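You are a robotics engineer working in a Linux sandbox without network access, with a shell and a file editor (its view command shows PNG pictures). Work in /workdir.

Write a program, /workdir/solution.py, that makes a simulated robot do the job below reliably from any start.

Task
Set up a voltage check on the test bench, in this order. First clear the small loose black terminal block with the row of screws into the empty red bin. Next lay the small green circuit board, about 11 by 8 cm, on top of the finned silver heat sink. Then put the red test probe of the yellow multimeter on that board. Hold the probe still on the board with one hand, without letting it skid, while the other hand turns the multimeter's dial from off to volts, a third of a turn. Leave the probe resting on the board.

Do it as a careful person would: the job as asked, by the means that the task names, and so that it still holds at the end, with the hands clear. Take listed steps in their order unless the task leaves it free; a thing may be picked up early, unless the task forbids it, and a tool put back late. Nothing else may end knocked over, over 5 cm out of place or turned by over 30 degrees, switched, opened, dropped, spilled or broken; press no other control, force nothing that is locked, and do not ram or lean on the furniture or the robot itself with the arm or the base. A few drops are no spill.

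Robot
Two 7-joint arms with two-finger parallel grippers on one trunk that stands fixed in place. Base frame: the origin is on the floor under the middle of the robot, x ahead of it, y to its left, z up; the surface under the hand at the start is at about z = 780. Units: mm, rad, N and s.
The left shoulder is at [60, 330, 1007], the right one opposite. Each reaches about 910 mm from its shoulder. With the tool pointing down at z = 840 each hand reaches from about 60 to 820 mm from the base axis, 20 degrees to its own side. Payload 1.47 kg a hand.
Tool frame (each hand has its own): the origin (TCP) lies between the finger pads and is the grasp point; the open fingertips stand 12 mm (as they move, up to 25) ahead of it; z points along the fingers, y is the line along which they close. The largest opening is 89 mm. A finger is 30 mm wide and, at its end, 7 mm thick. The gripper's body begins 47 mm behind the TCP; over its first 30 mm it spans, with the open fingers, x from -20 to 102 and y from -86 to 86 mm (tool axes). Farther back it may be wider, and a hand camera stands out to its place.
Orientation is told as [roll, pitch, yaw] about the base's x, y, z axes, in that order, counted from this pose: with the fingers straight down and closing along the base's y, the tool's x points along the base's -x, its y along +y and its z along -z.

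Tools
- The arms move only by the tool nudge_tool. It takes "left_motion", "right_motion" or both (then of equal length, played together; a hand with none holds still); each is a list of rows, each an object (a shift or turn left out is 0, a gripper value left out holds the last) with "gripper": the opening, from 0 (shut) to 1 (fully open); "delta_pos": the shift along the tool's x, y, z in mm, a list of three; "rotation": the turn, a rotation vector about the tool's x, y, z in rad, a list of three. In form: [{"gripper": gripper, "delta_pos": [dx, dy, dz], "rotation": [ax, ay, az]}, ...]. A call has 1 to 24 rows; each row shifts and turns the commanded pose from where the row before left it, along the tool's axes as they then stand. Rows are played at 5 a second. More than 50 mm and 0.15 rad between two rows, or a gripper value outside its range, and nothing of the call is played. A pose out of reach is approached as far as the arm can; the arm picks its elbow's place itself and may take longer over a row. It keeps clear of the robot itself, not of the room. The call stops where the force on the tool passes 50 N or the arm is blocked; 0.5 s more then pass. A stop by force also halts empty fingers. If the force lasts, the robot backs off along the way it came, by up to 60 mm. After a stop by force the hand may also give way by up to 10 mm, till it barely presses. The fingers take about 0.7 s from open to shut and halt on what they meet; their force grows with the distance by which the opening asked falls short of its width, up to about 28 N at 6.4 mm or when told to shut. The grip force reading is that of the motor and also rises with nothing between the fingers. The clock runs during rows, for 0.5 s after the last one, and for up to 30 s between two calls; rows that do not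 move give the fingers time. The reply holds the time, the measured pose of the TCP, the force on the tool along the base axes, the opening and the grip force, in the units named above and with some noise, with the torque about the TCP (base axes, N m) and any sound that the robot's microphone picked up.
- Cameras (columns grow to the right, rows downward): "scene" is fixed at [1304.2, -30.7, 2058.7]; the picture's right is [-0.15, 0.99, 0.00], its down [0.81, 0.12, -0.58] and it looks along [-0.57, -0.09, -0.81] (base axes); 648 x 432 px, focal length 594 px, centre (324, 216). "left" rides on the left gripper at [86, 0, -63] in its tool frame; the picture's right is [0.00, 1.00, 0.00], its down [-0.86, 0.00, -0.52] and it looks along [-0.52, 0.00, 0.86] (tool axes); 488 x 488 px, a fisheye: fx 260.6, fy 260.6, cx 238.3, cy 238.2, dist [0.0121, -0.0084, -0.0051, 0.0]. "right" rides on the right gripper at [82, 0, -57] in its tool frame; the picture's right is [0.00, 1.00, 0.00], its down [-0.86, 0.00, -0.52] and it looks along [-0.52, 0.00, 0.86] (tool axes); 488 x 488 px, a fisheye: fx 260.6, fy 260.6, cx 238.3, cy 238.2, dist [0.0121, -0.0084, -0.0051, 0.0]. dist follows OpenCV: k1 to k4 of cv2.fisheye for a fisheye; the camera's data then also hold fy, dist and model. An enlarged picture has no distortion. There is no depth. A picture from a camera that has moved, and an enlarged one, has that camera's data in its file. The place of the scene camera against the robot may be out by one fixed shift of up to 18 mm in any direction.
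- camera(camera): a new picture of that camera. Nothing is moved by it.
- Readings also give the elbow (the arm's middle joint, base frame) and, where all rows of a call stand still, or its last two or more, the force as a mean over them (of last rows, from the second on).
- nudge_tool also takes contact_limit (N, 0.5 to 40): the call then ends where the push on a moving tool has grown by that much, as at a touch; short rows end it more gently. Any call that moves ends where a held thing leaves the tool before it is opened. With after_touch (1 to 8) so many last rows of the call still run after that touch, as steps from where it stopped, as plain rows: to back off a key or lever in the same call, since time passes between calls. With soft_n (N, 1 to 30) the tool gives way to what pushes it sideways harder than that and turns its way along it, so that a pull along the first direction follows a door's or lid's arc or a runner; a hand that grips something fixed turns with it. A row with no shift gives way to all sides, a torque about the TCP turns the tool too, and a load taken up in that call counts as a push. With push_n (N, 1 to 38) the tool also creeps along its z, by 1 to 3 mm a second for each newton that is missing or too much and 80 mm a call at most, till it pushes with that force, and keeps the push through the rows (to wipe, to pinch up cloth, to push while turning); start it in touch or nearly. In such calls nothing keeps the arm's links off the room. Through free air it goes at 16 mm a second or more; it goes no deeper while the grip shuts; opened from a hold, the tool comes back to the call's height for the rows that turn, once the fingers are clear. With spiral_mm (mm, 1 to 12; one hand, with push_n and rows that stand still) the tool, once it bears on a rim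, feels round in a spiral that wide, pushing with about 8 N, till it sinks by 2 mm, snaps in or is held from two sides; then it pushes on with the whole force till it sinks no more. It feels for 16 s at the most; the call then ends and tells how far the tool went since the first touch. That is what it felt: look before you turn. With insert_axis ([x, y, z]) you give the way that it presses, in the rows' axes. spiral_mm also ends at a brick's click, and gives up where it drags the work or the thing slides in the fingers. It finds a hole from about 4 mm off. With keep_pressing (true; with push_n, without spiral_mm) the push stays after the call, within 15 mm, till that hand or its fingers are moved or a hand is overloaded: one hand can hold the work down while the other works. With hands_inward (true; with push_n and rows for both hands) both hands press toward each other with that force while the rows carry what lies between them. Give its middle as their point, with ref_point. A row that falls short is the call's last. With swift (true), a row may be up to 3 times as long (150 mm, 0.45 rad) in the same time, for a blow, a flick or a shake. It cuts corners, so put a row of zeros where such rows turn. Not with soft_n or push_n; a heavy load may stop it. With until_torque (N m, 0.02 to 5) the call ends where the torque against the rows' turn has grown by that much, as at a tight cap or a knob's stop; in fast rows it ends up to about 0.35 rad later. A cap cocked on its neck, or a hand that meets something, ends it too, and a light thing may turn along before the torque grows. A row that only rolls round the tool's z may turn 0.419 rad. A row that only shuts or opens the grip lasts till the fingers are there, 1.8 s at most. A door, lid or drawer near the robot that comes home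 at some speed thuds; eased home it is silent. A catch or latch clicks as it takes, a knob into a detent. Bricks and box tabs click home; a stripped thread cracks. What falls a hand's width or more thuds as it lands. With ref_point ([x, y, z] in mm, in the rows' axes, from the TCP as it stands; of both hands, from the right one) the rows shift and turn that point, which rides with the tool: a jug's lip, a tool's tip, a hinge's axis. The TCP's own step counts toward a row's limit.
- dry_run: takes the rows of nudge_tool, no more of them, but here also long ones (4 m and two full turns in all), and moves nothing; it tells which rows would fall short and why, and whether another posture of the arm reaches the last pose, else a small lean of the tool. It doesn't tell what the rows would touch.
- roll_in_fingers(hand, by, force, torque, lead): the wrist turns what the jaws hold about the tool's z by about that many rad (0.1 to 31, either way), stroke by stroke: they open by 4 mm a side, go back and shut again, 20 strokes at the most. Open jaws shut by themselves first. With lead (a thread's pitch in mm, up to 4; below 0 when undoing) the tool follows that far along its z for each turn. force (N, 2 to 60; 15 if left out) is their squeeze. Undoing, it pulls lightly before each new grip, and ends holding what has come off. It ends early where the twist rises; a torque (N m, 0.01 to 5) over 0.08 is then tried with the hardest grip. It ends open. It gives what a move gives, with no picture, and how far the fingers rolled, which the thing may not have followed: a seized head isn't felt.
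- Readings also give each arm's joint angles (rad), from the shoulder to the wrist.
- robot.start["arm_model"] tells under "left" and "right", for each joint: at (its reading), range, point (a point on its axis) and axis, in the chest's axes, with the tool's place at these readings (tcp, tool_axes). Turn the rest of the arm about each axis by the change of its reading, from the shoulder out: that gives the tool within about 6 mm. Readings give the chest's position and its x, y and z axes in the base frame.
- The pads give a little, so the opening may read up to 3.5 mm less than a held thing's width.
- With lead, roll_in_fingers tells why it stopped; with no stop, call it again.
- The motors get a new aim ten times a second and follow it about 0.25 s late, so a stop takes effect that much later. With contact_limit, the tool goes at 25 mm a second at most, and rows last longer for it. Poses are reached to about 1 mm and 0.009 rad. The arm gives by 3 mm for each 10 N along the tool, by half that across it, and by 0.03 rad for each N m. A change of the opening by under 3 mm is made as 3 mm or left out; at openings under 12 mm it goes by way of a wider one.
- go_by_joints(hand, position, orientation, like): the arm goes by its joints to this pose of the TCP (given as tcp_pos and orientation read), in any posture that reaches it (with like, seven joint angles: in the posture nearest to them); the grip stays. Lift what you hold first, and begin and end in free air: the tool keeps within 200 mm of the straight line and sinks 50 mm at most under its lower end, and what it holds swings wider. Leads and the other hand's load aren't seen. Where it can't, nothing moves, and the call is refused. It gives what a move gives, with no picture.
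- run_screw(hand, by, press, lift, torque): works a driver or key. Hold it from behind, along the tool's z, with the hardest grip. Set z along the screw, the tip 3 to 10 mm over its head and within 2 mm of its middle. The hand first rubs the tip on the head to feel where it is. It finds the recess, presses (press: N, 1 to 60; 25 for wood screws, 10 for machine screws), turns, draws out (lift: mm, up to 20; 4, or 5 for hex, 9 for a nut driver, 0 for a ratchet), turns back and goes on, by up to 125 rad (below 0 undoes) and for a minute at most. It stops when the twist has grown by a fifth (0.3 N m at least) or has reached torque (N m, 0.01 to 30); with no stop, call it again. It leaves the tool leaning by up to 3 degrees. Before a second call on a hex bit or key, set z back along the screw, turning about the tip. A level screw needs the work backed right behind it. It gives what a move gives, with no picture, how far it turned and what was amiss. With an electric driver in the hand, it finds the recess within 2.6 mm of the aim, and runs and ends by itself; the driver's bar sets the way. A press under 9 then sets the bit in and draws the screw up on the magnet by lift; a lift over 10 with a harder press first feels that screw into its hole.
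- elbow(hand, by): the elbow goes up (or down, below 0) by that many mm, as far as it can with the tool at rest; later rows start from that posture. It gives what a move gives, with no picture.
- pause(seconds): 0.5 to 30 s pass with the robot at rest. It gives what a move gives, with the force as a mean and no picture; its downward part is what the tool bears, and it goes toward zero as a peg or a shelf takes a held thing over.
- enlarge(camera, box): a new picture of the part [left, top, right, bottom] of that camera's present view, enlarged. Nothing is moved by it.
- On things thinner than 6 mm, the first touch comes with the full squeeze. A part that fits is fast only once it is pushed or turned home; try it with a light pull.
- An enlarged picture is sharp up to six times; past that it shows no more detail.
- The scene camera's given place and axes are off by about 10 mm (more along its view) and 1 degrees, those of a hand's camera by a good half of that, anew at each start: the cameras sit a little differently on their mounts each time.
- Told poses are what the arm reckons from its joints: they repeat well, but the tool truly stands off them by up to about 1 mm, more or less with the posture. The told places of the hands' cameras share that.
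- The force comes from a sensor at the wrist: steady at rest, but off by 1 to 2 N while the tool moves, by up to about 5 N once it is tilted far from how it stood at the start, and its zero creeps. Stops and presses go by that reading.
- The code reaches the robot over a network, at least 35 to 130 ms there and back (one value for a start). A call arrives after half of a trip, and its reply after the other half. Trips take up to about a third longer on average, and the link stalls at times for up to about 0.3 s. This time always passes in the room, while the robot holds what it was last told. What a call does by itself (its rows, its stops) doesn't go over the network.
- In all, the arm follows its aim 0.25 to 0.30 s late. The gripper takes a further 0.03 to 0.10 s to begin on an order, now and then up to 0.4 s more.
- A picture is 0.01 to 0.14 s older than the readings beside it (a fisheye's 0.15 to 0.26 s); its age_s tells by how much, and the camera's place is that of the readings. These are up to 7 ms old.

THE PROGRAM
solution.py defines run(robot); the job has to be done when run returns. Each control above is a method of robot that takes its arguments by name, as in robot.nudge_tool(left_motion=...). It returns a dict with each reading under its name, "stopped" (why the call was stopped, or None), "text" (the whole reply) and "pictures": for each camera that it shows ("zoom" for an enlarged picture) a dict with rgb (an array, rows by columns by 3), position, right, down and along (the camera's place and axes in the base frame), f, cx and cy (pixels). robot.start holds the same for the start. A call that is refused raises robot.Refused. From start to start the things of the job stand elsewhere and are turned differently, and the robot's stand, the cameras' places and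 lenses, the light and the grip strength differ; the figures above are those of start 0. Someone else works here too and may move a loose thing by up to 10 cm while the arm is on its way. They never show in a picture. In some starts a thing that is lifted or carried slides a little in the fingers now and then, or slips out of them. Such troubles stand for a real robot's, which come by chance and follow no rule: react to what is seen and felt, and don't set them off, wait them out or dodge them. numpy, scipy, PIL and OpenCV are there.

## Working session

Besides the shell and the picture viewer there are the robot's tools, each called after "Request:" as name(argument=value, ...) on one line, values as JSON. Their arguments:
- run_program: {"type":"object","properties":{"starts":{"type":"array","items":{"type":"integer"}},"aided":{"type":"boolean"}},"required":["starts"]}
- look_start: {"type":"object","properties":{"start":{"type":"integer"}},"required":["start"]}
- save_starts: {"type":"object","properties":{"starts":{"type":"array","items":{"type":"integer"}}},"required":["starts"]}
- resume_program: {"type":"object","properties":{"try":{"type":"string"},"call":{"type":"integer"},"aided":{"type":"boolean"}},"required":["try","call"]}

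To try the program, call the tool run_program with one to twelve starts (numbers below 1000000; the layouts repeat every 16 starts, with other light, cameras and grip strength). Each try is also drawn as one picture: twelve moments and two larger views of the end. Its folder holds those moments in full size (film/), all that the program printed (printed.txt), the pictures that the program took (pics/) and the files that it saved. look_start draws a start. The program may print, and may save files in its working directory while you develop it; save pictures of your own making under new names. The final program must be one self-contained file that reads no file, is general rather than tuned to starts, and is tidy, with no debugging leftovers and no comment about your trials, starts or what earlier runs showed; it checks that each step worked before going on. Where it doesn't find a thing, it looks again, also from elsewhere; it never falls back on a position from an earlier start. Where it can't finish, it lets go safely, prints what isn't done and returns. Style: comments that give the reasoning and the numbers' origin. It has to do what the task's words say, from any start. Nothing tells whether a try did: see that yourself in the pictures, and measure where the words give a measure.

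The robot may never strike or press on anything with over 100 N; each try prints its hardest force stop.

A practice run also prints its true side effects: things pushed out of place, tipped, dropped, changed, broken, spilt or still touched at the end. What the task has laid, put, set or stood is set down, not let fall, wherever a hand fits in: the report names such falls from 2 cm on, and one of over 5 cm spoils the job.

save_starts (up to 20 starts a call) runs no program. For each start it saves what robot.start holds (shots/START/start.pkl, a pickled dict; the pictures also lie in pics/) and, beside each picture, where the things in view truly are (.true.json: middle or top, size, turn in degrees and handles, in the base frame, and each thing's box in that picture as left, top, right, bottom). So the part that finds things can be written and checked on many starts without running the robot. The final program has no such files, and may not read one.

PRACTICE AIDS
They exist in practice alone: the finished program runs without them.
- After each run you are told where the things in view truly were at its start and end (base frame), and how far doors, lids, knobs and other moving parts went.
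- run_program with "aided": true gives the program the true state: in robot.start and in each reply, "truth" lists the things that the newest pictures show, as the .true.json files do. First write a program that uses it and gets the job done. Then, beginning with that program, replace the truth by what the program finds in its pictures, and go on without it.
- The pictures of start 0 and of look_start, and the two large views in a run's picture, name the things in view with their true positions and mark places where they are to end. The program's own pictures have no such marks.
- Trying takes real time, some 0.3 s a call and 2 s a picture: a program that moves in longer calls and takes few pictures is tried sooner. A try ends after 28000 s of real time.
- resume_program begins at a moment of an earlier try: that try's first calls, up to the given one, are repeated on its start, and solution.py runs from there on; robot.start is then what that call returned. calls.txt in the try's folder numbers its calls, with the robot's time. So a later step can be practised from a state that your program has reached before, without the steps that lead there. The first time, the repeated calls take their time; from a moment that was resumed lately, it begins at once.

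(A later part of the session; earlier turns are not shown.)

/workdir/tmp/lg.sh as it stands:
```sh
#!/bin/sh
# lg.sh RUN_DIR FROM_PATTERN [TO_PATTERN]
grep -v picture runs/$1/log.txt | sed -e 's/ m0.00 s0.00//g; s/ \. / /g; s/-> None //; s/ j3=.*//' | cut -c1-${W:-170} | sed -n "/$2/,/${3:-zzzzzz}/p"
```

Request:
run_program(starts=[140,146,147,148,149,150,151,152,153,154,155,156], aided=true)

```text
start 140: the program ran to its end; ended at 303 s after 165 calls; force stops 0; side effects: none; picture: runs/024_start140/film.png
truly, at the start (base frame, mm): terminal block middle [692.0, -430.0, 792.0], turned -53.0 degrees; red reject bin top [502.0, -580.0, 784.0], turned 30.0 degrees; control board middle [620.0, -260.0, 790.0], turned 0.0 degrees; heat sink middle [445.0, -230.0, 798.0], turned -57.0 degrees; test probe middle [506.0, 32.0, 788.0], turned 12.0 degrees; multimeter dial middle [463.0, 220.0, 833.0], turned to 0.0 degrees (shut 0.0, open 240.0); load bank handwheel middle [540.0, 83.0, 828.0], turned to 0.0 degrees (shut 0.0, open 180.0); bench breaker lever middle [650.0, 246.0, 877.0], turned to 60.0 degrees (shut 0.0, open 60.0); multimeter middle [478.0, 224.0, 800.0], turned -78.0 degrees; test probe middle [515.0, -76.0, 787.0], turned -85.0 degrees; scope lead middle [803.0, -12.0, 919.0]; meter box range dial middle [894.0, 128.0, 1101.0], turned to 0.0 degrees (shut 0.0, open 240.0); parts bin middle [502.0, -580.0, 817.0], turned 30.0 degrees; scope probe middle [618.0, -156.0, 787.0], turned -82.0 degrees; meter box power switch middle [894.0, -12.0, 1100.0], turned to 60.0 degrees (shut 0.0, open 60.0); sense lead middle [857.0, 58.0, 891.0]
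truly, at the end (base frame, mm): terminal block middle [507.0, -579.0, 796.0], turned 0.0 degrees; red reject bin top [502.0, -580.0, 784.0], turned 30.0 degrees; control board middle [451.0, -228.0, 826.0], turned 34.0 degrees; heat sink middle [445.0, -230.0, 798.0], turned -57.0 degrees; test probe middle [448.0, -227.0, 843.0], turned -47.0 degrees; multimeter dial middle [461.0, 220.0, 833.0], turned to 118.6 degrees (shut 0.0, open 240.0); parts bin middle [502.0, -580.0, 817.0], turned 30.0 degrees; multimeter middle [475.0, 223.0, 800.0], turned -79.0 degrees; load bank handwheel middle [540.0, 83.0, 828.0], turned to 0.0 degrees (shut 0.0, open 180.0); bit case middle [680.0, 505.0, 794.0], turned -85.0 degrees; probe lead middle [367.0, 113.0, 693.0]
truly, parts that move: multimeter dial turns from 0 (shut) to 240 (open) degrees: 0 at the start, 0 to 118.7 on the way, 118.6 at the end; load bank handwheel turns from 0 (shut) to 180 (open) degrees: 0 at the start, 0 to 0 on the way, 0 at the end; bench breaker lever turns from 0 (shut) to 60 (open) degrees: 60 at the start, 60 to 60 on the way, 60 at the end; meter box range dial turns from 0 (shut) to 240 (open) degrees: 0 at the start, 0 to 0 on the way, 0 at the end; meter box power switch turns from 0 (shut) to 60 (open) degrees: 60 at the start, 60 to 60 on the way, 60 at the end
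Setback: something slipped from the right hand
Setback: something slipped from the right hand
Done.
t=303 calls=165 pics=44 cpu=58

start 146: the program ran to its end; ended at 314 s after 162 calls; force stops 0; side effects: none; picture: runs/024_start146/film.png
truly, at the start (base frame, mm): terminal block middle [782.0, -147.0, 792.0], turned 169.0 degrees; red reject bin top [529.0, -381.0, 784.0], turned 90.0 degrees; control board middle [670.0, -160.0, 790.0], turned 0.0 degrees; heat sink middle [550.0, -97.0, 798.0], turned 0.0 degrees; test probe middle [451.0, -150.0, 787.0], turned -123.0 degrees; multimeter dial middle [513.0, 320.0, 833.0], turned to 0.0 degrees (shut 0.0, open 240.0); load bank handwheel middle [590.0, 183.0, 828.0], turned to 0.0 degrees (shut 0.0, open 180.0); parts bin middle [529.0, -381.0, 817.0], turned 90.0 degrees; test probe middle [564.0, 24.0, 787.0], turned -85.0 degrees; multimeter middle [528.0, 324.0, 800.0], turned -78.0 degrees
truly, at the end (base frame, mm): terminal block middle [536.0, -373.0, 796.0], turned 89.0 degrees; red reject bin top [534.0, -380.0, 784.0], turned 90.0 degrees; control board middle [550.0, -95.0, 826.0], turned -90.0 degrees; heat sink middle [550.0, -97.0, 798.0], turned 0.0 degrees; test probe middle [553.0, -99.0, 843.0], turned -55.0 degrees; multimeter dial middle [514.0, 319.0, 833.0], turned to 119.4 degrees (shut 0.0, open 240.0); multimeter middle [528.0, 322.0, 800.0], turned -79.0 degrees; parts bin middle [534.0, -380.0, 817.0], turned 90.0 degrees; bench breaker lever middle [700.0, 346.0, 877.0], turned to 60.0 degrees (shut 0.0, open 60.0); load bank handwheel middle [590.0, 183.0, 828.0], turned to 0.0 degrees (shut 0.0, open 180.0); probe lead middle [416.0,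 218.0, 693.0]; test probe middle [564.0, 24.0, 787.0], turned -85.0 degrees
truly, parts that move: multimeter dial turns from 0 (shut) to 240 (open) degrees: 0 at the start, 0 to 119.4 on the way, 119.4 at the end; load bank handwheel turns from 0 (shut) to 180 (open) degrees: 0 at the start, 0 to 0 on the way, 0 at the end; bench breaker lever turns from 0 (shut) to 60 (open) degrees: 60 at the start, 60 to 60 on the way, 60 at the end
Setback: something slipped from the right hand
Setback: the circuit board isn't seen where it was
Done.
t=314 calls=162 pics=45 cpu=57

start 147: the program ran to its end; ended at 276 s after 140 calls; force stops 0; side effects: none; picture: runs/024_start147/film.png
truly, at the start (base frame, mm): terminal block middle [779.0, -365.0, 792.0], turned -11.0 degrees; red reject bin top [545.0, -496.0, 784.0], turned 70.0 degrees; control board middle [640.0, -217.0, 790.0], turned -2.0 degrees; heat sink middle [459.0, -196.0, 798.0], turned -105.0 degrees; test probe middle [686.0, 130.0, 787.0], turned 20.0 degrees; multimeter dial middle [463.0, 270.0, 833.0], turned to 0.0 degrees (shut 0.0, open 240.0); load bank handwheel middle [540.0, 133.0, 828.0], turned to 0.0 degrees (shut 0.0, open 180.0); multimeter middle [478.0, 274.0, 800.0], turned -78.0 degrees; test probe middle [514.0, -26.0, 787.0], turned -85.0 degrees; bench breaker lever middle [650.0, 296.0, 877.0], turned to 60.0 degrees (shut 0.0, open 60.0); probe lead middle [390.0, 159.0, 693.0]; probe lead middle [367.0, 169.0, 693.0]
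truly, at the end (base frame, mm): terminal block middle [549.0, -495.0, 796.0], turned 70.0 degrees; red reject bin top [545.0, -496.0, 784.0], turned 70.0 degrees; control board middle [457.0, -195.0, 826.0], turned -15.0 degrees; heat sink middle [459.0, -196.0, 798.0], turned -105.0 degrees; test probe middle [461.0, -201.0, 843.0], turned -64.0 degrees; multimeter dial middle [464.0, 270.0, 833.0], turned to 119.0 degrees (shut 0.0, open 240.0); bench breaker lever middle [650.0, 296.0, 877.0], turned to 60.0 degrees (shut 0.0, open 60.0); parts bin middle [545.0, -496.0, 817.0], turned 70.0 degrees; multimeter middle [479.0, 273.0, 800.0], turned -79.0 degrees; load bank handwheel middle [540.0, 133.0, 828.0], turned to 0.0 degrees (shut 0.0, open 180.0); bit case middle [680.0, 555.0, 794.0], turned -85.0 degrees; probe lead middle [366.0, 168.0, 693.0]
truly, parts that move: multimeter dial turns from 0 (shut) to 240 (open) degrees: 0 at the start, 0 to 119.2 on the way, 119 at the end; load bank handwheel turns from 0 (shut) to 180 (open) degrees: 0 at the start, 0 to 0 on the way, 0 at the end; bench breaker lever turns from 0 (shut) to 60 (open) degrees: 60 at the start, 60 to 60 on the way, 60 at the end; meter box range dial turns from 0 (shut) to 240 (open) degrees: 0 at the start, 0 to 0 on the way, 0 at the end; meter box power switch turns from 0 (shut) to 60 (open) degrees: 60 at the start, 60 to 60 on the way, 60 at the end
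Setback: the fingers missed the terminal block, or got something else with it
Done.
t=276 calls=140 pics=38 cpu=54

start 148: the program ran to its end; ended at 238 s after 123 calls; force stops 0; side effects: none; picture: runs/024_start148/film.png
truly, at the start (base frame, mm): terminal block middle [782.0, -315.0, 792.0], turned -104.0 degrees; red reject bin top [538.0, -530.0, 784.0], turned 86.0 degrees; control board middle [620.0, -260.0, 790.0], turned 0.0 degrees; heat sink middle [440.0, -221.0, 798.0], turned 42.0 degrees; test probe middle [425.0, -81.0, 787.0], turned -76.0 degrees; multimeter dial middle [463.0, 220.0, 833.0], turned to 0.0 degrees (shut 0.0, open 240.0); load bank handwheel middle [540.0, 83.0, 828.0], turned to 0.0 degrees (shut 0.0, open 180.0); multimeter middle [478.0, 224.0, 800.0], turned -78.0 degrees; test probe middle [514.0, -76.0, 787.0], turned -85.0 degrees
truly, at the end (base frame, mm): terminal block middle [538.0, -534.0, 796.0], turned 176.0 degrees; red reject bin top [538.0, -530.0, 784.0], turned 86.0 degrees; control board middle [438.0, -221.0, 826.0], turned -48.0 degrees; heat sink middle [440.0, -221.0, 798.0], turned 42.0 degrees; test probe middle [438.0, -224.0, 843.0], turned -66.0 degrees; multimeter dial middle [461.0, 219.0, 833.0], turned to 119.4 degrees (shut 0.0, open 240.0); parts bin middle [538.0, -530.0, 817.0], turned 86.0 degrees; bench breaker lever middle [650.0, 246.0, 877.0], turned to 60.0 degrees (shut 0.0, open 60.0); multimeter middle [476.0, 222.0, 800.0], turned -78.0 degrees; load bank handwheel middle [540.0, 83.0, 828.0], turned to 0.0 degrees (shut 0.0, open 180.0); bit case middle [680.0, 505.0, 794.0], turned -85.0 degrees; probe lead middle [369.0, 118.0, 692.0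]
truly, parts that move: multimeter dial turns from 0 (shut) to 240 (open) degrees: 0 at the start, 0 to 119.4 on the way, 119.4 at the end; load bank handwheel turns from 0 (shut) to 180 (open) degrees: 0 at the start, 0 to 0 on the way, 0 at the end; bench breaker lever turns from 0 (shut) to 60 (open) degrees: 60 at the start, 60 to 60 on the way, 60 at the end; circuit breaker lever turns from 0 (shut) to 50 (open) degrees: -0 at the start, -0 to -0 on the way, -0 at the end
Done.
t=238 calls=123 pics=35 cpu=44

start 149: the program ran to its end; ended at 240 s after 122 calls; force stops 0; side effects: none; picture: runs/024_start149/film.png
truly, at the start (base frame, mm): terminal block middle [725.0, -166.0, 792.0], turned 49.0 degrees; red reject bin top [454.0, -438.0, 784.0], turned 127.0 degrees; control board middle [620.0, -210.0, 790.0], turned 0.0 degrees; heat sink middle [485.0, -189.0, 798.0], turned 36.0 degrees; test probe middle [390.0, 13.0, 787.0], turned -117.0 degrees; multimeter dial middle [463.0, 270.0, 833.0], turned to 0.0 degrees (shut 0.0, open 240.0); parts bin middle [454.0, -438.0, 817.0], turned 127.0 degrees; load bank handwheel middle [540.0, 133.0, 828.0], turned to 0.0 degrees (shut 0.0, open 180.0); multimeter middle [478.0, 274.0, 800.0], turned -78.0 degrees; test probe middle [514.0, -26.0, 787.0], turned -85.0 degrees; scope probe middle [618.0, -106.0, 787.0], turned -82.0 degrees; bench breaker lever middle [650.0, 296.0, 877.0], turned to 60.0 degrees (shut 0.0, open 60.0); probe lead middle [367.0, 169.0, 693.0]
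truly, at the end (base frame, mm): terminal block middle [454.0, -436.0, 796.0], turned 97.0 degrees; red reject bin top [454.0, -438.0, 784.0], turned 127.0 degrees; control board middle [485.0, -187.0, 826.0], turned -53.0 degrees; heat sink middle [485.0, -189.0, 798.0], turned 36.0 degrees; test probe middle [489.0, -190.0, 843.0], turned -61.0 degrees; multimeter dial middle [465.0, 271.0, 833.0], turned to 118.9 degrees (shut 0.0, open 240.0); parts bin middle [454.0, -438.0, 817.0], turned 127.0 degrees; multimeter middle [479.0, 274.0, 800.0], turned -79.0 degrees; load bank handwheel middle [540.0, 133.0, 828.0], turned to 0.0 degrees (shut 0.0, open 180.0); probe lead middle [366.0, 168.0, 693.0]
truly, parts that move: multimeter dial turns from 0 (shut) to 240 (open) degrees: 0 at the start, 0 to 118.9 on the way, 118.9 at the end; load bank handwheel turns from 0 (shut) to 180 (open) degrees: 0 at the start, 0 to 0 on the way, 0 at the end; bench breaker lever turns from 0 (shut) to 60 (open) degrees: 60 at the start, 60 to 60 on the way, 60 at the end
Done.
t=240 calls=122 pics=35 cpu=45

start 150: the program ran to its end; ended at 207 s after 111 calls; force stops 0; side effects: none; picture: runs/024_start150/film.png
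truly, at the start (base frame, mm): terminal block middle [768.0, -433.0, 792.0], turned -123.0 degrees; red reject bin top [502.0, -472.0, 784.0], turned 133.0 degrees; control board middle [741.0, -173.0, 790.0], turned -178.0 degrees; heat sink middle [500.0, -147.0, 798.0], turned 0.0 degrees; test probe middle [394.0, -6.0, 787.0], turned -179.0 degrees; multimeter dial middle [463.0, 270.0, 833.0], turned to 0.0 degrees (shut 0.0, open 240.0); load bank handwheel middle [540.0, 133.0, 828.0], turned to 0.0 degrees (shut 0.0, open 180.0); test probe middle [514.0, -26.0, 787.0], turned -85.0 degrees; parts bin middle [502.0, -472.0, 817.0], turned 133.0 degrees; multimeter middle [478.0, 274.0, 800.0], turned -78.0 degrees; bench breaker lever middle [650.0, 296.0, 877.0], turned to 60.0 degrees (shut 0.0, open 60.0)
truly, at the end (base frame, mm): terminal block middle [507.0, -476.0, 796.0], turned -137.0 degrees; red reject bin top [502.0, -472.0, 784.0], turned 133.0 degrees; control board middle [501.0, -147.0, 826.0], turned -90.0 degrees; heat sink middle [500.0, -147.0, 798.0], turned 0.0 degrees; test probe middle [500.0, -147.0, 843.0], turned -55.0 degrees; multimeter dial middle [460.0, 269.0, 833.0], turned to 119.6 degrees (shut 0.0, open 240.0); parts bin middle [502.0, -472.0, 817.0], turned 133.0 degrees; multimeter middle [475.0, 272.0, 800.0], turned -79.0 degrees; load bank handwheel middle [540.0, 133.0, 828.0], turned to 0.0 degrees (shut 0.0, open 180.0); bit case middle [680.0, 555.0, 794.0], turned -85.0 degrees; probe lead middle [367.0, 167.0, 692.0]
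truly, parts that move: multimeter dial turns from 0 (shut) to 240 (open) degrees: 0 at the start, 0 to 119.7 on the way, 119.6 at the end; load bank handwheel turns from 0 (shut) to 180 (open) degrees: 0 at the start, 0 to 0 on the way, 0 at the end; bench breaker lever turns from 0 (shut) to 60 (open) degrees: 60 at the start, 60 to 60 on the way, 60 at the end; meter box power switch turns from 0 (shut) to 60 (open) degrees: 60 at the start, 60 to 60 on the way, 60 at the end; meter box range dial turns from 0 (shut) to 240 (open) degrees: 0 at the start, 0 to 0 on the way, 0 at the end
Done.
t=207 calls=111 pics=30 cpu=34

start 151: the program ran to its end; ended at 213 s after 115 calls; force stops 0; side effects: none; picture: runs/024_start151/film.png
truly, at the start (base frame, mm): terminal block middle [572.0, -349.0, 792.0], turned 3.0 degrees; red reject bin top [456.0, -554.0, 784.0], turned 43.0 degrees; control board middle [620.0, -260.0, 790.0], turned 0.0 degrees; heat sink middle [439.0, -221.0, 798.0], turned 159.0 degrees; test probe middle [711.0, 79.0, 787.0], turned 34.0 degrees; multimeter dial middle [463.0, 220.0, 833.0], turned to 0.0 degrees (shut 0.0, open 240.0); load bank handwheel middle [540.0, 83.0, 828.0], turned to 0.0 degrees (shut 0.0, open 180.0); test probe middle [514.0, -76.0, 787.0], turned -85.0 degrees; scope probe middle [618.0, -156.0, 787.0], turned -82.0 degrees; multimeter middle [478.0, 224.0, 800.0], turned -78.0 degrees; parts bin middle [456.0, -554.0, 817.0], turned 43.0 degrees
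truly, at the end (base frame, mm): terminal block middle [416.0, -563.0, 796.0], turned 14.0 degrees; red reject bin top [454.0, -556.0, 784.0], turned 44.0 degrees; control board middle [439.0, -221.0, 826.0], turned 69.0 degrees; heat sink middle [439.0, -221.0, 798.0], turned 159.0 degrees; test probe middle [439.0, -228.0, 843.0], turned -65.0 degrees; multimeter dial middle [460.0, 220.0, 833.0], turned to 120.0 degrees (shut 0.0, open 240.0); parts bin middle [454.0, -556.0, 817.0], turned 44.0 degrees; bench breaker lever middle [650.0, 246.0, 877.0], turned to 60.0 degrees (shut 0.0, open 60.0); multimeter middle [475.0, 223.0, 800.0], turned -79.0 degrees; load bank handwheel middle [540.0, 83.0, 828.0], turned to 0.0 degrees (shut 0.0, open 180.0); bit case middle [680.0, 505.0, 794.0], turned -85.0 degrees; probe lead middle [368.0, 117.0, 692.0]
truly, parts that move: multimeter dial turns from 0 (shut) to 240 (open) degrees: 0 at the start, 0 to 120 on the way, 120 at the end; load bank handwheel turns from 0 (shut) to 180 (open) degrees: 0 at the start, 0 to 0 on the way, 0 at the end; bench breaker lever turns from 0 (shut) to 60 (open) degrees: 60 at the start, 60 to 60 on the way, 60 at the end; meter box range dial turns from 0 (shut) to 240 (open) degrees: 0 at the start, 0 to 0 on the way, 0 at the end; meter box power switch turns from 0 (shut) to 60 (open) degrees: 60 at the start, 60 to 60 on the way, 60 at the end
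Done.
t=213 calls=115 pics=30 cpu=35

start 152: the program ran to its end; ended at 252 s after 128 calls; force stops 0; side effects: none; picture: runs/024_start152/film.png
truly, at the start (base frame, mm): terminal block middle [770.0, -223.0, 792.0], turned -177.0 degrees; red reject bin top [534.0, -514.0, 784.0], turned -82.0 degrees; control board middle [620.0, -210.0, 790.0], turned 0.0 degrees; heat sink middle [419.0, -185.0, 798.0], turned -43.0 degrees; test probe middle [635.0, 176.0, 787.0], turned 94.0 degrees; multimeter dial middle [463.0, 270.0, 833.0], turned to 0.0 degrees (shut 0.0, open 240.0); load bank handwheel middle [540.0, 133.0, 828.0], turned to 0.0 degrees (shut 0.0, open 180.0); test probe middle [514.0, -26.0, 787.0], turned -85.0 degrees; multimeter middle [478.0, 274.0, 800.0], turned -78.0 degrees
truly, at the end (base frame, mm): terminal block middle [534.0, -520.0, 796.0], turned 98.0 degrees; red reject bin top [534.0, -514.0, 784.0], turned -82.0 degrees; control board middle [418.0, -186.0, 826.0], turned 47.0 degrees; heat sink middle [419.0, -185.0, 798.0], turned -43.0 degrees; test probe middle [416.0, -189.0, 843.0], turned -58.0 degrees; multimeter dial middle [461.0, 269.0, 833.0], turned to 118.0 degrees (shut 0.0, open 240.0); bench breaker lever middle [650.0, 296.0, 877.0], turned to 60.0 degrees (shut 0.0, open 60.0); parts bin middle [534.0, -514.0, 817.0], turned -82.0 degrees; multimeter middle [476.0, 272.0, 800.0], turned -79.0 degrees; load bank handwheel middle [540.0, 133.0, 828.0], turned to 0.0 degrees (shut 0.0, open 180.0); bit case middle [680.0, 555.0, 794.0], turned -85.0 degrees; probe lead middle [367.0, 167.0, 692.0]
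truly, parts that move: multimeter dial turns from 0 (shut) to 240 (open) degrees: 0 at the start, 0 to 118.3 on the way, 118 at the end; load bank handwheel turns from 0 (shut) to 180 (open) degrees: 0 at the start, 0 to 0 on the way, 0 at the end; bench breaker lever turns from 0 (shut) to 60 (open) degrees: 60 at the start, 60 to 60 on the way, 60 at the end; meter box range dial turns from 0 (shut) to 240 (open) degrees: 0 at the start, 0 to 0 on the way, 0 at the end; meter box power switch turns from 0 (shut) to 60 (open) degrees: 60 at the start, 60 to 60 on the way, 60 at the end
Done.
t=252 calls=128 pics=31 cpu=41

start 153: the program ran to its end; ended at 243 s after 127 calls; force stops 0; side effects: none; picture: runs/024_start153/film.png
truly, at the start (base frame, mm): terminal block middle [637.0, -252.0, 792.0], turned -39.0 degrees; red reject bin top [581.0, -441.0, 784.0], turned 5.0 degrees; control board middle [670.0, -160.0, 790.0], turned 0.0 degrees; heat sink middle [441.0, -65.0, 798.0], turned -168.0 degrees; test probe middle [457.0, 23.0, 787.0], turned -3.0 degrees; multimeter dial middle [513.0, 320.0, 833.0], turned to 0.0 degrees (shut 0.0, open 240.0); load bank handwheel middle [590.0, 183.0, 828.0], turned to 0.0 degrees (shut 0.0, open 180.0); test probe middle [564.0, 24.0, 787.0], turned -85.0 degrees; multimeter middle [528.0, 324.0, 800.0], turned -78.0 degrees; probe lead middle [417.0, 219.0, 693.0]; parts bin middle [581.0, -441.0, 817.0], turned 5.0 degrees
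truly, at the end (base frame, mm): terminal block middle [586.0, -442.0, 796.0], turned 5.0 degrees; red reject bin top [581.0, -441.0, 784.0], turned 5.0 degrees; control board middle [446.0, -64.0, 826.0], turned -78.0 degrees; heat sink middle [441.0, -65.0, 798.0], turned -168.0 degrees; test probe middle [443.0, -70.0, 843.0], turned -65.0 degrees; multimeter dial middle [514.0, 318.0, 833.0], turned to 119.2 degrees (shut 0.0, open 240.0); multimeter middle [529.0, 321.0, 800.0], turned -79.0 degrees; parts bin middle [581.0, -441.0, 817.0], turned 5.0 degrees; bench breaker lever middle [700.0, 346.0, 877.0], turned to 60.0 degrees (shut 0.0, open 60.0); load bank handwheel middle [590.0, 183.0, 828.0], turned to 0.0 degrees (shut 0.0, open 180.0); probe lead middle [417.0, 219.0, 693.0]; test probe middle [564.0, 24.0, 787.0], turned -85.0 degrees
truly, parts that move: multimeter dial turns from 0 (shut) to 240 (open) degrees: 0 at the start, 0 to 119.2 on the way, 119.2 at the end; load bank handwheel turns from 0 (shut) to 180 (open) degrees: 0 at the start, 0 to 0 on the way, 0 at the end; bench breaker lever turns from 0 (shut) to 60 (open) degrees: 60 at the start, 60 to 60 on the way, 60 at the end; meter box power switch turns from 0 (shut) to 60 (open) degrees: 60 at the start, 60 to 60 on the way, 60 at the end; meter box range dial turns from 0 (shut) to 240 (open) degrees: 0 at the start, 0 to 0 on the way, 0 at the end
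Setback: the fingers missed the terminal block, or got something else with it
Done.
t=243 calls=127 pics=33 cpu=46

start 154: the program ran to its end; ended at 208 s after 113 calls; force stops 0; side effects: none; picture: runs/024_start154/film.png
truly, at the start (base frame, mm): terminal block middle [784.0, -172.0, 792.0], turned -7.0 degrees; red reject bin top [552.0, -396.0, 784.0], turned -85.0 degrees; control board middle [620.0, -210.0, 790.0], turned 0.0 degrees; heat sink middle [499.0, -165.0, 798.0], turned -176.0 degrees; test probe middle [402.0, -184.0, 787.0], turned -49.0 degrees; multimeter dial middle [463.0, 271.0, 833.0], turned to 0.0 degrees (shut 0.0, open 240.0); load bank handwheel middle [540.0, 133.0, 828.0], turned to 0.0 degrees (shut 0.0, open 180.0); multimeter middle [478.0, 274.0, 800.0], turned -78.0 degrees; test probe middle [514.0, -26.0, 787.0], turned -85.0 degrees
truly, at the end (base frame, mm): terminal block middle [552.0, -400.0, 796.0], turned -85.0 degrees; red reject bin top [553.0, -396.0, 784.0], turned -85.0 degrees; control board middle [499.0, -165.0, 826.0], turned -86.0 degrees; heat sink middle [499.0, -165.0, 798.0], turned -176.0 degrees; test probe middle [496.0, -168.0, 843.0], turned -57.0 degrees; multimeter dial middle [462.0, 271.0, 833.0], turned to 119.1 degrees (shut 0.0, open 240.0); multimeter middle [476.0, 274.0, 800.0], turned -79.0 degrees; parts bin middle [553.0, -396.0, 817.0], turned -85.0 degrees; load bank handwheel middle [540.0, 133.0, 828.0], turned to 0.0 degrees (shut 0.0, open 180.0); bit case middle [680.0, 555.0, 794.0], turned -85.0 degrees; probe lead middle [367.0, 168.0, 692.0]
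truly, parts that move: multimeter dial turns from 0 (shut) to 240 (open) degrees: 0 at the start, 0 to 119.2 on the way, 119.1 at the end; load bank handwheel turns from 0 (shut) to 180 (open) degrees: 0 at the start, 0 to 0 on the way, 0 at the end; bench breaker lever turns from 0 (shut) to 60 (open) degrees: 60 at the start, 60 to 60 on the way, 60 at the end; meter box power switch turns from 0 (shut) to 60 (open) degrees: 60 at the start, 60 to 60 on the way, 60 at the end; meter box range dial turns from 0 (shut) to 240 (open) degrees: 0 at the start, 0 to 0 on the way, 0 at the end
Done.
t=208 calls=113 pics=30 cpu=35

start 155: the program ran to its end; ended at 198 s after 112 calls; force stops 0; side effects: none; picture: runs/024_start155/film.png
truly, at the start (base frame, mm): terminal block middle [821.0, -322.0, 792.0], turned -115.0 degrees; red reject bin top [636.0, -532.0, 784.0], turned -132.0 degrees; control board middle [641.0, -296.0, 790.0], turned -60.0 degrees; heat sink middle [449.0, -240.0, 798.0], turned 130.0 degrees; test probe middle [493.0, 58.0, 787.0], turned -44.0 degrees; multimeter dial middle [513.0, 270.0, 833.0], turned to 0.0 degrees (shut 0.0, open 240.0); load bank handwheel middle [590.0, 133.0, 828.0], turned to 0.0 degrees (shut 0.0, open 180.0); multimeter middle [528.0, 274.0, 800.0], turned -78.0 degrees; test probe middle [564.0, -26.0, 787.0], turned -85.0 degrees; probe lead middle [417.0, 169.0, 693.0]; bench breaker lever middle [700.0, 296.0, 877.0], turned to 60.0 degrees (shut 0.0, open 60.0); scope probe middle [668.0, -106.0, 787.0], turned -82.0 degrees
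truly, at the end (base frame, mm): terminal block middle [639.0, -529.0, 796.0], turned -41.0 degrees; red reject bin top [636.0, -532.0, 784.0], turned -132.0 degrees; control board middle [449.0, -242.0, 826.0], turned -141.0 degrees; heat sink middle [449.0, -240.0, 798.0], turned 130.0 degrees; test probe middle [449.0, -241.0, 843.0], turned -60.0 degrees; multimeter dial middle [512.0, 269.0, 833.0], turned to 119.8 degrees (shut 0.0, open 240.0); multimeter middle [527.0, 272.0, 800.0], turned -79.0 degrees; bench breaker lever middle [700.0, 296.0, 877.0], turned to 60.0 degrees (shut 0.0, open 60.0); parts bin middle [636.0, -532.0, 817.0], turned -132.0 degrees; load bank handwheel middle [590.0, 133.0, 828.0], turned to 0.0 degrees (shut 0.0, open 180.0); probe lead middle [415.0, 167.0, 691.0]; bit case middle [730.0, 555.0, 794.0], turned -85.0 degrees
truly, parts that move: multimeter dial turns from 0 (shut) to 240 (open) degrees: 0 at the start, 0 to 119.9 on the way, 119.8 at the end; load bank handwheel turns from 0 (shut) to 180 (open) degrees: 0 at the start, 0 to 0 on the way, 0 at the end; bench breaker lever turns from 0 (shut) to 60 (open) degrees: 60 at the start, 60 to 60 on the way, 60 at the end; meter box range dial turns from 0 (shut) to 240 (open) degrees: 0 at the start, 0 to 0 on the way, 0 at the end; meter box power switch turns from 0 (shut) to 60 (open) degrees: 60 at the start, 60 to 60 on the way, 60 at the end
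Done.
t=198 calls=112 pics=30 cpu=33

start 156: the program ran to its end; ended at 215 s after 113 calls; force stops 0; side effects: none; picture: runs/024_start156/film.png
truly, at the start (base frame, mm): terminal block middle [692.0, -430.0, 792.0], turned -53.0 degrees; red reject bin top [502.0, -580.0, 784.0], turned 30.0 degrees; control board middle [620.0, -260.0, 790.0], turned 0.0 degrees; heat sink middle [445.0, -230.0, 798.0], turned -57.0 degrees; test probe middle [506.0, 32.0, 788.0], turned 12.0 degrees; multimeter dial middle [463.0, 220.0, 833.0], turned to 0.0 degrees (shut 0.0, open 240.0); load bank handwheel middle [540.0, 83.0, 828.0], turned to 0.0 degrees (shut 0.0, open 180.0); multimeter middle [478.0, 224.0, 800.0], turned -78.0 degrees; test probe middle [515.0, -76.0, 787.0], turned -85.0 degrees; bench breaker lever middle [650.0, 246.0, 877.0], turned to 60.0 degrees (shut 0.0, open 60.0); probe lead middle [367.0, 119.0, 693.0]; scope probe middle [618.0, -156.0, 787.0], turned -82.0 degrees
truly, at the end (base frame, mm): terminal block middle [505.0, -580.0, 796.0], turned 0.0 degrees; red reject bin top [502.0, -580.0, 784.0], turned 30.0 degrees; control board middle [447.0, -233.0, 826.0], turned 33.0 degrees; heat sink middle [445.0, -230.0, 798.0], turned -57.0 degrees; test probe middle [447.0, -239.0, 843.0], turned -56.0 degrees; multimeter dial middle [463.0, 219.0, 833.0], turned to 120.2 degrees (shut 0.0, open 240.0); parts bin middle [502.0, -580.0, 817.0], turned 30.0 degrees; multimeter middle [477.0, 222.0, 800.0], turned -77.0 degrees; load bank handwheel middle [540.0, 83.0, 828.0], turned to 0.0 degrees (shut 0.0, open 180.0); bit case middle [680.0, 505.0, 794.0], turned -85.0 degrees; probe lead middle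 [369.0, 118.0, 693.0]
truly, parts that move: multimeter dial turns from 0 (shut) to 240 (open) degrees: 0 at the start, 0 to 120.4 on the way, 120.2 at the end; load bank handwheel turns from 0 (shut) to 180 (open) degrees: 0 at the start, 0 to 0 on the way, 0 at the end; bench breaker lever turns from 0 (shut) to 60 (open) degrees: 60 at the start, 60 to 60 on the way, 60 at the end; meter box power switch turns from 0 (shut) to 60 (open) degrees: 60 at the start, 60 to 60 on the way, 60 at the end; circuit breaker lever turns from 0 (shut) to 50 (open) degrees: -0 at the start, -0 to -0 on the way, -0 at the end
Done.
t=215 calls=113 pics=30 cpu=36
```

```bash
cd /workdir && W=165 tmp/lg.sh 024_start151 'plan_move \[block' 'plan_move \[board' | head -24; echo; W=165 tmp/lg.sh 024_start147 'plan_move \[block' 'plan_move \[board' | head -30; echo;  W=165 tmp/lg.sh 024_start153 'plan_move \[block' 'lift' | head -30
```

```text
  38.0 #22 plan_move [block [left right]] -> [P(0.4 right G(t180 l0 s0 k0 o49) block(453,-557,784,13)) True] 
  55.0 #24 find [block right] -> block(570,-349,780,4 m0.60 s1.00) TRUE [572, -349, 792] 3
  55.0 #25 plan_move [block [right]] -> [P(0.4 right G(t180 l0 s0 k0 o49) block(453,-557,784,13)) True] 
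  55.0 #25 drag_clear [right block] -> False 
  60.2 #27 confirm [block right] -> True block(566,-354,780,-0 m0.18 s1.00)
  64.6 #29 feel [(570,-349,808.6,-176,-0) 4] -> False right at (570,-349,809.2,-176,0) o48.6 F[-0.3 -0.1 -0.2]
  66.2 #30 set_fingers [0] right at (570,-349,809.2,-176,0) o30.0 F[-0.4 -0.1  0.1]
  67.4 #31 lift [right] 
  71.4 #33 confirm [bin right] -> True bin(455,-553,780,-46 m0.71 s0.83)
  71.4 #33 aim [right bin block(453,-557,784,13)] -> block(455,-553,784,13) 
  71.4 #33 set_down block(455,-553,784,13) G(t180 l0 s0 k0 o49) sag 26 z 812.6
  75.2 #35 feel [(455,-553,828.6,-167,-0) 4] -> False right at (456,-553,829.0,-167,0) o30.0 F[ 0.   0.  -0.7]
  78.1 #36 feel [(455,-553,804.6,-167,-0) 2] -> True right at (457,-553,812.6,-167,0) o30.0 F[-0.1  0.   0.3]
  79.5 #37 set_fingers [49] right at (457,-553,812.6,-167,0) o48.6 F[ 0.   0.  -0.2]
  82.1 #40 find [bin right] -> bin(455,-553,780,-46 m0.72 s0.88) TRUE [454, -556, 784] 44
  82.1 #41 find [block right] -> block(411,-564,780,14 m0.52 s1.00) TRUE [416, -563, 796] 14
  82.1 #42 plan_move [board [left right]] -> [P(0.9 right G(t180 l0 s0 k0 o89) board(438,-221,816,69)) True] 

  41.6 #22 plan_move [block [left right]] -> [P(1.0 right G(t0 l17 s0 k0 o49) block(545,-499,784,-110)) True] 
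  58.8 #24 find [block right] -> block(781,-365,780,169 m0.72 s1.00) TRUE [779, -365, 792] -11
  58.8 #25 plan_move [block [right]] -> [P(1.0 right G(t0 l17 s0 k0 o49) block(545,-499,784,-110)) True] 
  58.8 #25 drag_clear [right block] -> False 
  64.0 #27 confirm [block right] -> True block(780,-365,780,169 m0.69 s1.00)
  68.4 #29 feel [(776,-364,811.9,169,17) 4] -> True right at (776,-364,819.0,169,17) o48.8 F[ 0.2 -0.3  0.4]
  71.2 #31 set_fingers [0] right at (789,-366,820.2,169,17) o0.0 F[ 0.5 -0.2 -0.3]
  72.9 #32 set_fingers [49] right at (789,-366,820.2,169,17) o49.2 F[ 0.4 -0.5 -0.3]
  74.2 #34 plan_move [block [left right]] -> [P(1.9 right G(t0 l17 s0 k15 o58) block(545,-499,784,-110)) True] 
  78.8 #36 find [block right] -> block(761,-314,780,171 m0.42 s0.72) TRUE [760, -313, 792] -10
  78.8 #37 plan_move [block [left right]] -> [P(1.2 right G(t0 l17 s0 k0 o49) block(545,-499,784,-110)) True] 
  84.0 #39 find [block right] -> block(761,-313,780,170 m0.69 s1.00) TRUE [760, -313, 792] -10
  84.0 #40 plan_move [block [right]] -> [P(0.7 right G(t0 l10 s0 k0 o49) block(545,-499,784,-110)) True] 
  84.0 #40 drag_clear [right block] -> False 
  88.9 #42 confirm [block right] -> True block(761,-313,780,170 m0.62 s1.00)
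  93.4 #44 feel [(758,-312,810.8,170,10) 4] -> False right at (758,-312,810.2,171,10) o49.2 F[ 0.2 -0.2  0. ]
  94.8 #45 set_fingers [0] right at (758,-312,809.9,171,10) o30.0 F[0.1 0.1 0. ]
  96.0 #46 lift [right] 
 100.6 #48 confirm [bin right] -> True bin(549,-492,780,-20 m0.71 s0.83)
 100.6 #48 aim [right bin block(545,-499,784,-110)] -> block(549,-492,784,-110) 
 100.6 #48 set_down block(549,-492,784,-110) G(t0 l10 s0 k0 o49) sag 32 z 814.8
 104.8 #50 feel [(548,-495,830.8,-110,10) 4] -> False right at (548,-496,830.4,-110,10) o30.0 F[-0.5 -0.1 -0.4]
 107.6 #51 feel [(548,-495,806.8,-110,10) 2] -> True right at (549,-496,813.8,-110,10) o30.0 F[-0.1 -0.3  0.5]
 109.0 #52 set_fingers [49] right at (549,-496,813.8,-110,10) o48.8 F[-0.4  0.1  0. ]
 111.7 #55 find [bin right] -> bin(549,-492,780,-20 m0.71 s0.81) TRUE [545, -496, 784] 70
 111.7 #56 find [block right] -> block(550,-495,780,70 m0.65 s1.00) TRUE [549, -495, 796] 70
 111.7 #57 plan_move [board [left right]] -> [P(0.6 right G(t180 l0 s0 k0 o89) board(459,-196,816,-15)) True] 

  41.0 #22 plan_move [block [left right]] -> [P(1.1 right G(t0 l17 s0 k0 o49) block(582,-444,784,-175)) True] 
  58.2 #24 find [block right] -> block(638,-254,780,141 m0.73 s1.00) TRUE [637, -252, 792] -39
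  58.2 #25 plan_move [block [right]] -> [P(1.1 right G(t0 l17 s0 k0 o49) block(582,-444,784,-175)) True] 
  58.2 #25 drag_clear [right block] -> False 
  63.6 #27 confirm [block right] -> True block(637,-254,780,141 m0.69 s1.00)
  68.1 #29 feel [(634,-251,811.9,141,17) 4] -> False right at (634,-252,812.1,141,17) o48.8 F[-0.1  0.  -0.1]
  69.7 #30 set_fingers [0] right at (634,-252,812.2,141,17) o0.0 F[-0.1 -0.1  0. ]
  71.3 #31 set_fingers [49] right at (634,-252,812.2,141,17) o49.2 F[-0.1  0.  -0.1]
  72.8 #33 plan_move [block [left right]] -> [P(1.3 right G(t90 l0 s0 k0 o89) block(612,-441,784,95)) True] 
  79.2 #35 find [block right] -> block(574,-223,780,146 m0.53 s1.00) TRUE [570, -226, 792] -35
  79.2 #36 plan_move [block [left right]] -> [P(0.8 right G(t90 l10 s0 k0 o89) block(582,-444,784,95)) True] 
  84.4 #38 find [block right] -> block(573,-226,780,145 m0.71 s1.00) TRUE [570, -226, 792] -35
  84.4 #39 plan_move [block [right]] -> [P(0.8 right G(t0 l10 s0 k0 o49) block(582,-444,784,-175)) True] 
  84.4 #39 drag_clear [right block] -> False 
  92.2 #41 confirm [block right] -> True block(570,-228,780,145 m0.69 s1.00)
  96.7 #43 feel [(567,-226,810.8,145,10) 4] -> False right at (567,-227,810.5,145,10) o48.8 F[-0.1 -0.2 -0.3]
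  98.3 #44 set_fingers [0] right at (567,-227,810.6,145,10) o30.0 F[0.1 0.  0. ]
  99.5 #45 lift [right] 
```

```bash
cd /workdir && W=165 tmp/lg.sh 024_start146 'plan_move \[block' 'plan_move \[board' | head -40; echo; W=165 tmp/lg.sh 024_start140 'STOP' 'read_dial' | head -60
```

```text
  40.7 #22 plan_move [block [left right]] -> [P(1.3 right G(t0 l17 s0 k0 o49) block(529,-384,784,90)) True] 
  57.9 #24 find [block right] -> block(783,-148,780,170 m0.74 s1.00) TRUE [782, -147, 792] 169
  57.9 #25 plan_move [block [right]] -> [P(1.3 right G(t0 l17 s0 k0 o49) block(529,-384,784,90)) True] 
  57.9 #25 drag_clear [right block] -> False 
  62.9 #27 confirm [block right] -> True block(782,-148,780,170 m0.69 s1.00)
  67.6 #29 feel [(778,-147,811.9,170,17) 4] -> False right at (777,-146,811.3,170,17) o49.0 F[0.3 0.1 0. ]
  69.1 #30 set_fingers [0] right at (778,-146,811.8,170,17) o29.9 F[0.  0.1 0.1]
  70.4 #31 lift [right] 
  75.2 #32 STOP stopped in row 21 (right hand): the held thing left the tool; the commanded pose is now the measured one
  75.2 #32 SOUND heard: thud
  75.2 #32 aim [right bin block(529,-384,784,90)] !! something slipped from the right hand
  76.9 #33 set_fingers [49] right at (530,-380,934.1,90,17) o49.3 F[ 0.5 -0.1 -0.3]
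  79.5 #36 plan_move [block [left right]] -> [P(0.4 right G(t180 l10 s0 k0 o49) block(529,-384,784,90)) True] 
 105.8 #48 fallen block(559,-361,784,100 m0.81 s1.00) TRUE [559, -361, 796] 100 cpu 3
 105.8 #48 fallen block*(558,-360,790,101 m0.77 s1.00) TRUE [559, -361, 796] 100 cpu 2
 105.8 #48 find [block right] -> block(560,-362,780,100 m0.78 s1.00) TRUE [559, -361, 796] 100
 105.8 #49 plan_move [block [left right]] -> [P(1.0 right G(t180 l0 s0 k0 o49) block(529,-384,784,90)) True] 
 137.1 #61 fallen block(560,-361,783,100 m0.72 s1.00) TRUE [559, -361, 796] 100 cpu 3
 137.1 #61 fallen block*(561,-360,786,99 m0.59 s1.00) TRUE [559, -361, 796] 100 cpu 2
 137.1 #61 find [block right] -> block(560,-362,780,100 m0.69 s1.00) TRUE [559, -361, 796] 100
 137.1 #62 plan_move [block [right]] -> [P(1.0 right G(t180 l0 s0 k0 o49) block(529,-384,784,90)) True] 
 137.1 #62 drag_clear [right block] -> False 
 151.7 #65 confirm [block right] -> True block(560,-363,780,100 m0.60 s1.00)
 156.3 #67 feel [(560,-363,808.6,-80,-0) 4] -> False right at (560,-364,807.5,-80,0) o49.3 F[0.4 0.2 0.3]
 158.0 #68 set_fingers [0] right at (561,-363,808.6,-80,0) o29.9 F[1.2 0.3 2.2]
 159.2 #69 lift [right] 
 162.4 #71 confirm [bin right] -> False bin(536,-377,780,-0 m0.71 s0.83)
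 162.4 #72 find [bin right] -> bin(536,-377,780,-0 m0.71 s0.83) TRUE [534, -380, 784] 90
 162.4 #72 aim [right bin block(529,-384,784,90)] -> block(536,-377,784,90) 
 162.4 #72 set_down block(536,-377,784,90) G(t180 l0 s0 k0 o49) sag 26 z 812.6
 167.0 #74 feel [(536,-377,828.6,-90,-0) 4] -> False right at (536,-377,828.8,-90,0) o29.9 F[0.4 0.  0.1]
 169.6 #75 feel [(536,-377,804.6,-90,-0) 2] -> True right at (536,-377,813.9,-91,0) o29.9 F[ 0.7 -0.1  0.4]
 171.1 #76 set_fingers [49] right at (536,-377,813.9,-91,-0) o49.0 F[0.5 0.1 0.1]
 173.8 #79 find [bin right] -> bin(536,-380,780,-0 m0.75 s0.81) TRUE [534, -380, 784] 90
 173.8 #80 find [block right] -> block(537,-376,780,89 m0.68 s1.00) TRUE [536, -373, 796] 89
 173.8 #81 plan_move [board [left right]] -> [P(1.0 right G(t180 l0 s0 k0 o89) board(551,-96,816,-90)) True] 

  73.6 #32 STOP stopped in row 6 (right hand): the held thing left the tool; the commanded pose is now the measured one
  73.6 #32 aim [right bin block(505,-579,784,180)] !! something slipped from the right hand
  75.7 #33 set_fingers [49] right at (639,-472,869.5,142,0) o49.5 F[ 0.1 -0.1 -0.2]
  78.1 #36 plan_move [block [left right]] -> [P(0.5 right G(t0 l0 s0 k0 o49) block(505,-579,784,180)) True] 
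  96.9 #47 fallen block(663,-455,780,123 m0.64 s1.00) TRUE [664, -456, 792] -57 cpu 3
  96.9 #47 fallen block*(664,-456,782,123 m0.62 s1.00) TRUE [664, -456, 792] -57 cpu 2
  96.9 #47 find [block right] -> block(663,-455,780,123 m0.64 s1.00) TRUE [664, -456, 792] -57
  96.9 #48 plan_move [block [left right]] -> [P(0.4 right G(t0 l0 s0 k0 o49) block(505,-579,784,180)) True] 
 106.9 #50 find [block right] -> block(663,-455,780,123 m0.59 s1.00) TRUE [664, -456, 792] -57
 106.9 #51 plan_move [block [right]] -> [P(0.4 right G(t0 l0 s0 k0 o49) block(505,-579,784,180)) True] 
 106.9 #51 drag_clear [right block] -> False 
 112.2 #53 confirm [block right] -> True block(663,-455,780,123 m0.63 s1.00)
 116.7 #55 feel [(663,-455,808.6,123,-0) 4] -> False right at (662,-455,808.1,123,0) o49.5 F[ 0.2  0.2 -0.3]
 118.3 #56 set_fingers [0] right at (662,-455,808.2,123,0) o29.9 F[0.1 0.1 0. ]
 119.6 #57 lift [right] 
 123.7 #59 confirm [bin right] -> True bin(505,-579,780,-60 m0.68 s0.81)
 123.7 #59 aim [right bin block(505,-579,784,180)] -> block(505,-579,784,180) 
 123.7 #59 set_down block(505,-579,784,180) G(t0 l0 s0 k0 o49) sag 26 z 812.6
 127.7 #61 feel [(505,-579,828.6,180,-0) 4] -> False right at (505,-579,828.7,180,0) o29.9 F[ 0.2  0.1 -0.7]
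 130.4 #62 feel [(505,-579,804.6,180,-0) 2] -> True right at (506,-580,811.0,180,0) o29.9 F[0.4 0.1 0.2]
 132.1 #63 set_fingers [49] right at (506,-580,811.0,180,0) o48.8 F[ 0.   0.2 -0.1]
 134.7 #66 find [bin right] -> bin(505,-579,780,-60 m0.70 s0.88) TRUE [502, -580, 784] 30
 134.7 #67 find [block right] -> block(504,-579,780,-1 m0.56 s1.00) TRUE [507, -579, 796] 0
 134.7 #68 plan_move [board [left right]] -> [P(0.8 right G(t180 l0 s0 k0 o89) board(446,-230,816,33)) True] 
 139.2 #70 find [board right] -> board(620,-260,780,-1 m0.77 s1.00) TRUE [620, -260, 790] 0
 139.2 #71 plan_move [board [right]] -> [P(0.8 right G(t180 l0 s0 k0 o89) board(446,-230,816,33)) True] 
 139.2 #71 drag_clear [right board] -> False 
 142.5 #73 confirm [board right] -> True board(620,-261,780,-0 m0.81 s1.00)
 146.8 #75 feel [(620,-261,801.1,180,-0) 4] -> False right at (620,-260,801.3,180,-0) o88.9 F[ 0.1  0.1 -0.2]
 148.4 #76 set_fingers [0] right at (621,-260,801.6,180,-0) o74.8 F[ 0.1  0.  -0.2]
 149.6 #77 lift [right] 
 151.6 #78 STOP stopped in row 6 (right hand): the held thing left the tool; the commanded pose is now the measured one
 151.6 #78 aim [right sink board(446,-230,816,33)] !! something slipped from the right hand
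 153.4 #79 set_fingers [88.8] right at (570,-279,872.7,-172,-0) o88.9 F[ 0.2  0.2 -0.5]
 155.9 #82 plan_move [board [left right]] -> [P(0.7 right G(t180 l0 s0 k0 o89) board(446,-230,816,33)) True] 
 172.0 #93 fallen board(608,-264,780,1 p0 r-3 m0.86 s1.00) TRUE [609, -263, 790] 2 cpu 6
 172.0 #93 find [board right] -> board(609,-263,780,1 m0.86 s1.00) TRUE [609, -263, 790] 2
 172.0 #94 plan_move [board [left right]] -> [P(0.7 right G(t180 l0 s0 k0 o89) board(446,-230,816,33)) True] 
 182.5 #96 find [board right] -> board(609,-263,780,1 m0.79 s1.00) TRUE [609, -263, 790] 2
 182.5 #97 plan_move [board [right]] -> [P(0.7 right G(t180 l0 s0 k0 o89) board(446,-230,816,33)) True] 
 182.5 #97 drag_clear [right board] -> False 
 185.9 #99 confirm [board right] -> True board(610,-263,780,1 m0.83 s1.00)
 190.2 #101 feel [(610,-263,801.1,-179,-0) 4] -> False right at (610,-264,800.3,-179,0) o88.9 F[ 0.1  0.1 -0.4]
 191.6 #102 set_fingers [0] right at (610,-264,800.7,-179,0) o74.8 F[ 0.3  0.2 -0.3]
 192.9 #103 lift [right] 
 196.4 #105 confirm [sink right] -> True sink(445,-231,780,33 m0.41 s0.46)
 196.4 #105 aim [right sink board(446,-230,816,33)] -> board(446,-230,816,33) 
 196.4 #105 set_down board(446,-230,816,33) G(t180 l0 s0 k0 o89) sag 26 z 837.1
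 200.8 #107 feel [(446,-230,853.1,-147,-0) 4] -> False right at (444,-230,852.4,-147,-0) o74.8 F[ 0.1  0.  -0.9]
 203.5 #108 feel [(446,-230,829.1,-147,-0) 2] -> True right at (447,-229,837.1,-147,0) o74.8 F[ 0.1 -0.2  0.2]
 204.9 #109 set_fingers [88.8] right at (447,-229,837.1,-147,0) o88.9 F[ 0.3  0.  -0.3]
 207.7 #112 find [board right] -> board(446,-230,816,33 m0.89 s1.00) TRUE [446, -230, 826] 33
 207.7 #113 plan_move [probe [left right]] -> [P(3.0 right G(t180 l0 s48 k0 o36) probe(444,-224,836,-66)) True] 
 212.6 #115 find [probe right] -> probe(492,29,780,12 m0.62 s1.00) TRUE [506, 32, 788] 12
 212.6 #116 plan_move [probe [right]] -> [P(3.1 right G(t180 l0 s48 k0 o36) probe(444,-224,836,-66)) True] 
 212.6 #116 drag_clear [right probe] -> False 
 216.7 #118 confirm [probe right] -> True probe(497,30,780,12 m0.35 s1.00)
 220.6 #120 feel [(445,19,807.8,-168,-0) 4] -> False right at (445,19,807.5,-168,0) o36.1 F[0.  0.4 0.2]
 222.2 #121 set_fingers [0] right at (444,19,808.1,-168,0) o13.2 F[-0.4  1.   1.4]
 226.8 #123 feel [(456,-40,816.0,-168,0) 5] -> False right at (455,-41,815.4,-168,0) o13.2 F[ 0.2  0.3 -0.8]
```

```bash
cd /workdir && ls runs/024_start151 runs/024_start151/pics | head -50; sed -n 30,45p runs/024_start151/calls.txt | cut -c1-200; grep -n "picture" runs/024_start151/log.txt | sed -n 9,16p; cat tmp/v12.py
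```

```text
runs/024_start151:
calls.txt
dump.pkl
film
film.png
log.txt
pics
printed.txt
solution.py

runs/024_start151/pics:
000_left.json
000_left.png
000_right.json
000_right.png
000_scene.json
000_scene.png
005_left.json
005_left.png
007_left.json
007_left.png
010_left.json
010_left.png
012_left.json
012_left.png
018_right.json
018_right.png
021_right.json
021_right.png
023_right.json
023_right.png
026_right.json
026_right.png
030_right.json
030_right.png
034_right.json
034_right.png
042_right.json
042_right.png
050_right.json
050_right.png
051_right.json
051_right.png
055_right.json
055_right.png
059_right.json
059_right.png
066_right.json
066_right.png
075_right.json
30 66.2 s nudge_tool
31 67.4 s nudge_tool
32 71.4 s nudge_tool
33 71.4 s camera
34 73.4 s nudge_tool
35 75.2 s nudge_tool
36 78.1 s nudge_tool
37 79.5 s nudge_tool
38 80.9 s nudge_tool
39 82.1 s nudge_tool
40 82.2 s camera
41 82.6 s camera
42 83.6 s dry_run
43 86.5 s nudge_tool
44 86.6 s camera
45 87.8 s dry_run
14:  55.0 #24 picture 9 camera right
18:  60.2 #27 picture 10 camera right
23:  71.4 #33 picture 11 camera right
30:  82.1 #40 picture 12 camera right
32:  82.1 #41 picture 13 camera right
35:  86.5 #44 picture 14 camera right
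39:  89.7 #47 picture 15 camera right
44: 100.3 #53 picture 16 camera right
from load import *
L=dump(sys.argv[1]); W=dump.views
ims=[]
for n in map(int,sys.argv[2:]):
    v=min(W,key=lambda w:abs(w.n-n)); im=v.rgb[...,::-1].copy(); cv2.putText(im,str(v.n),(5,25),0,0.8,(0,255,255),2); ims.append(im)
while len(ims)%3: ims.append(ims[0]*0)
cv2.imwrite('m.png',np.vstack([np.hstack(ims[i:i+3]) for i in range(0,len(ims),3)]))
```

```bash
cd /workdir/tmp && python3 v12.py 024_start151 27 33 40 41 44 47
```

```text
(no output)
```

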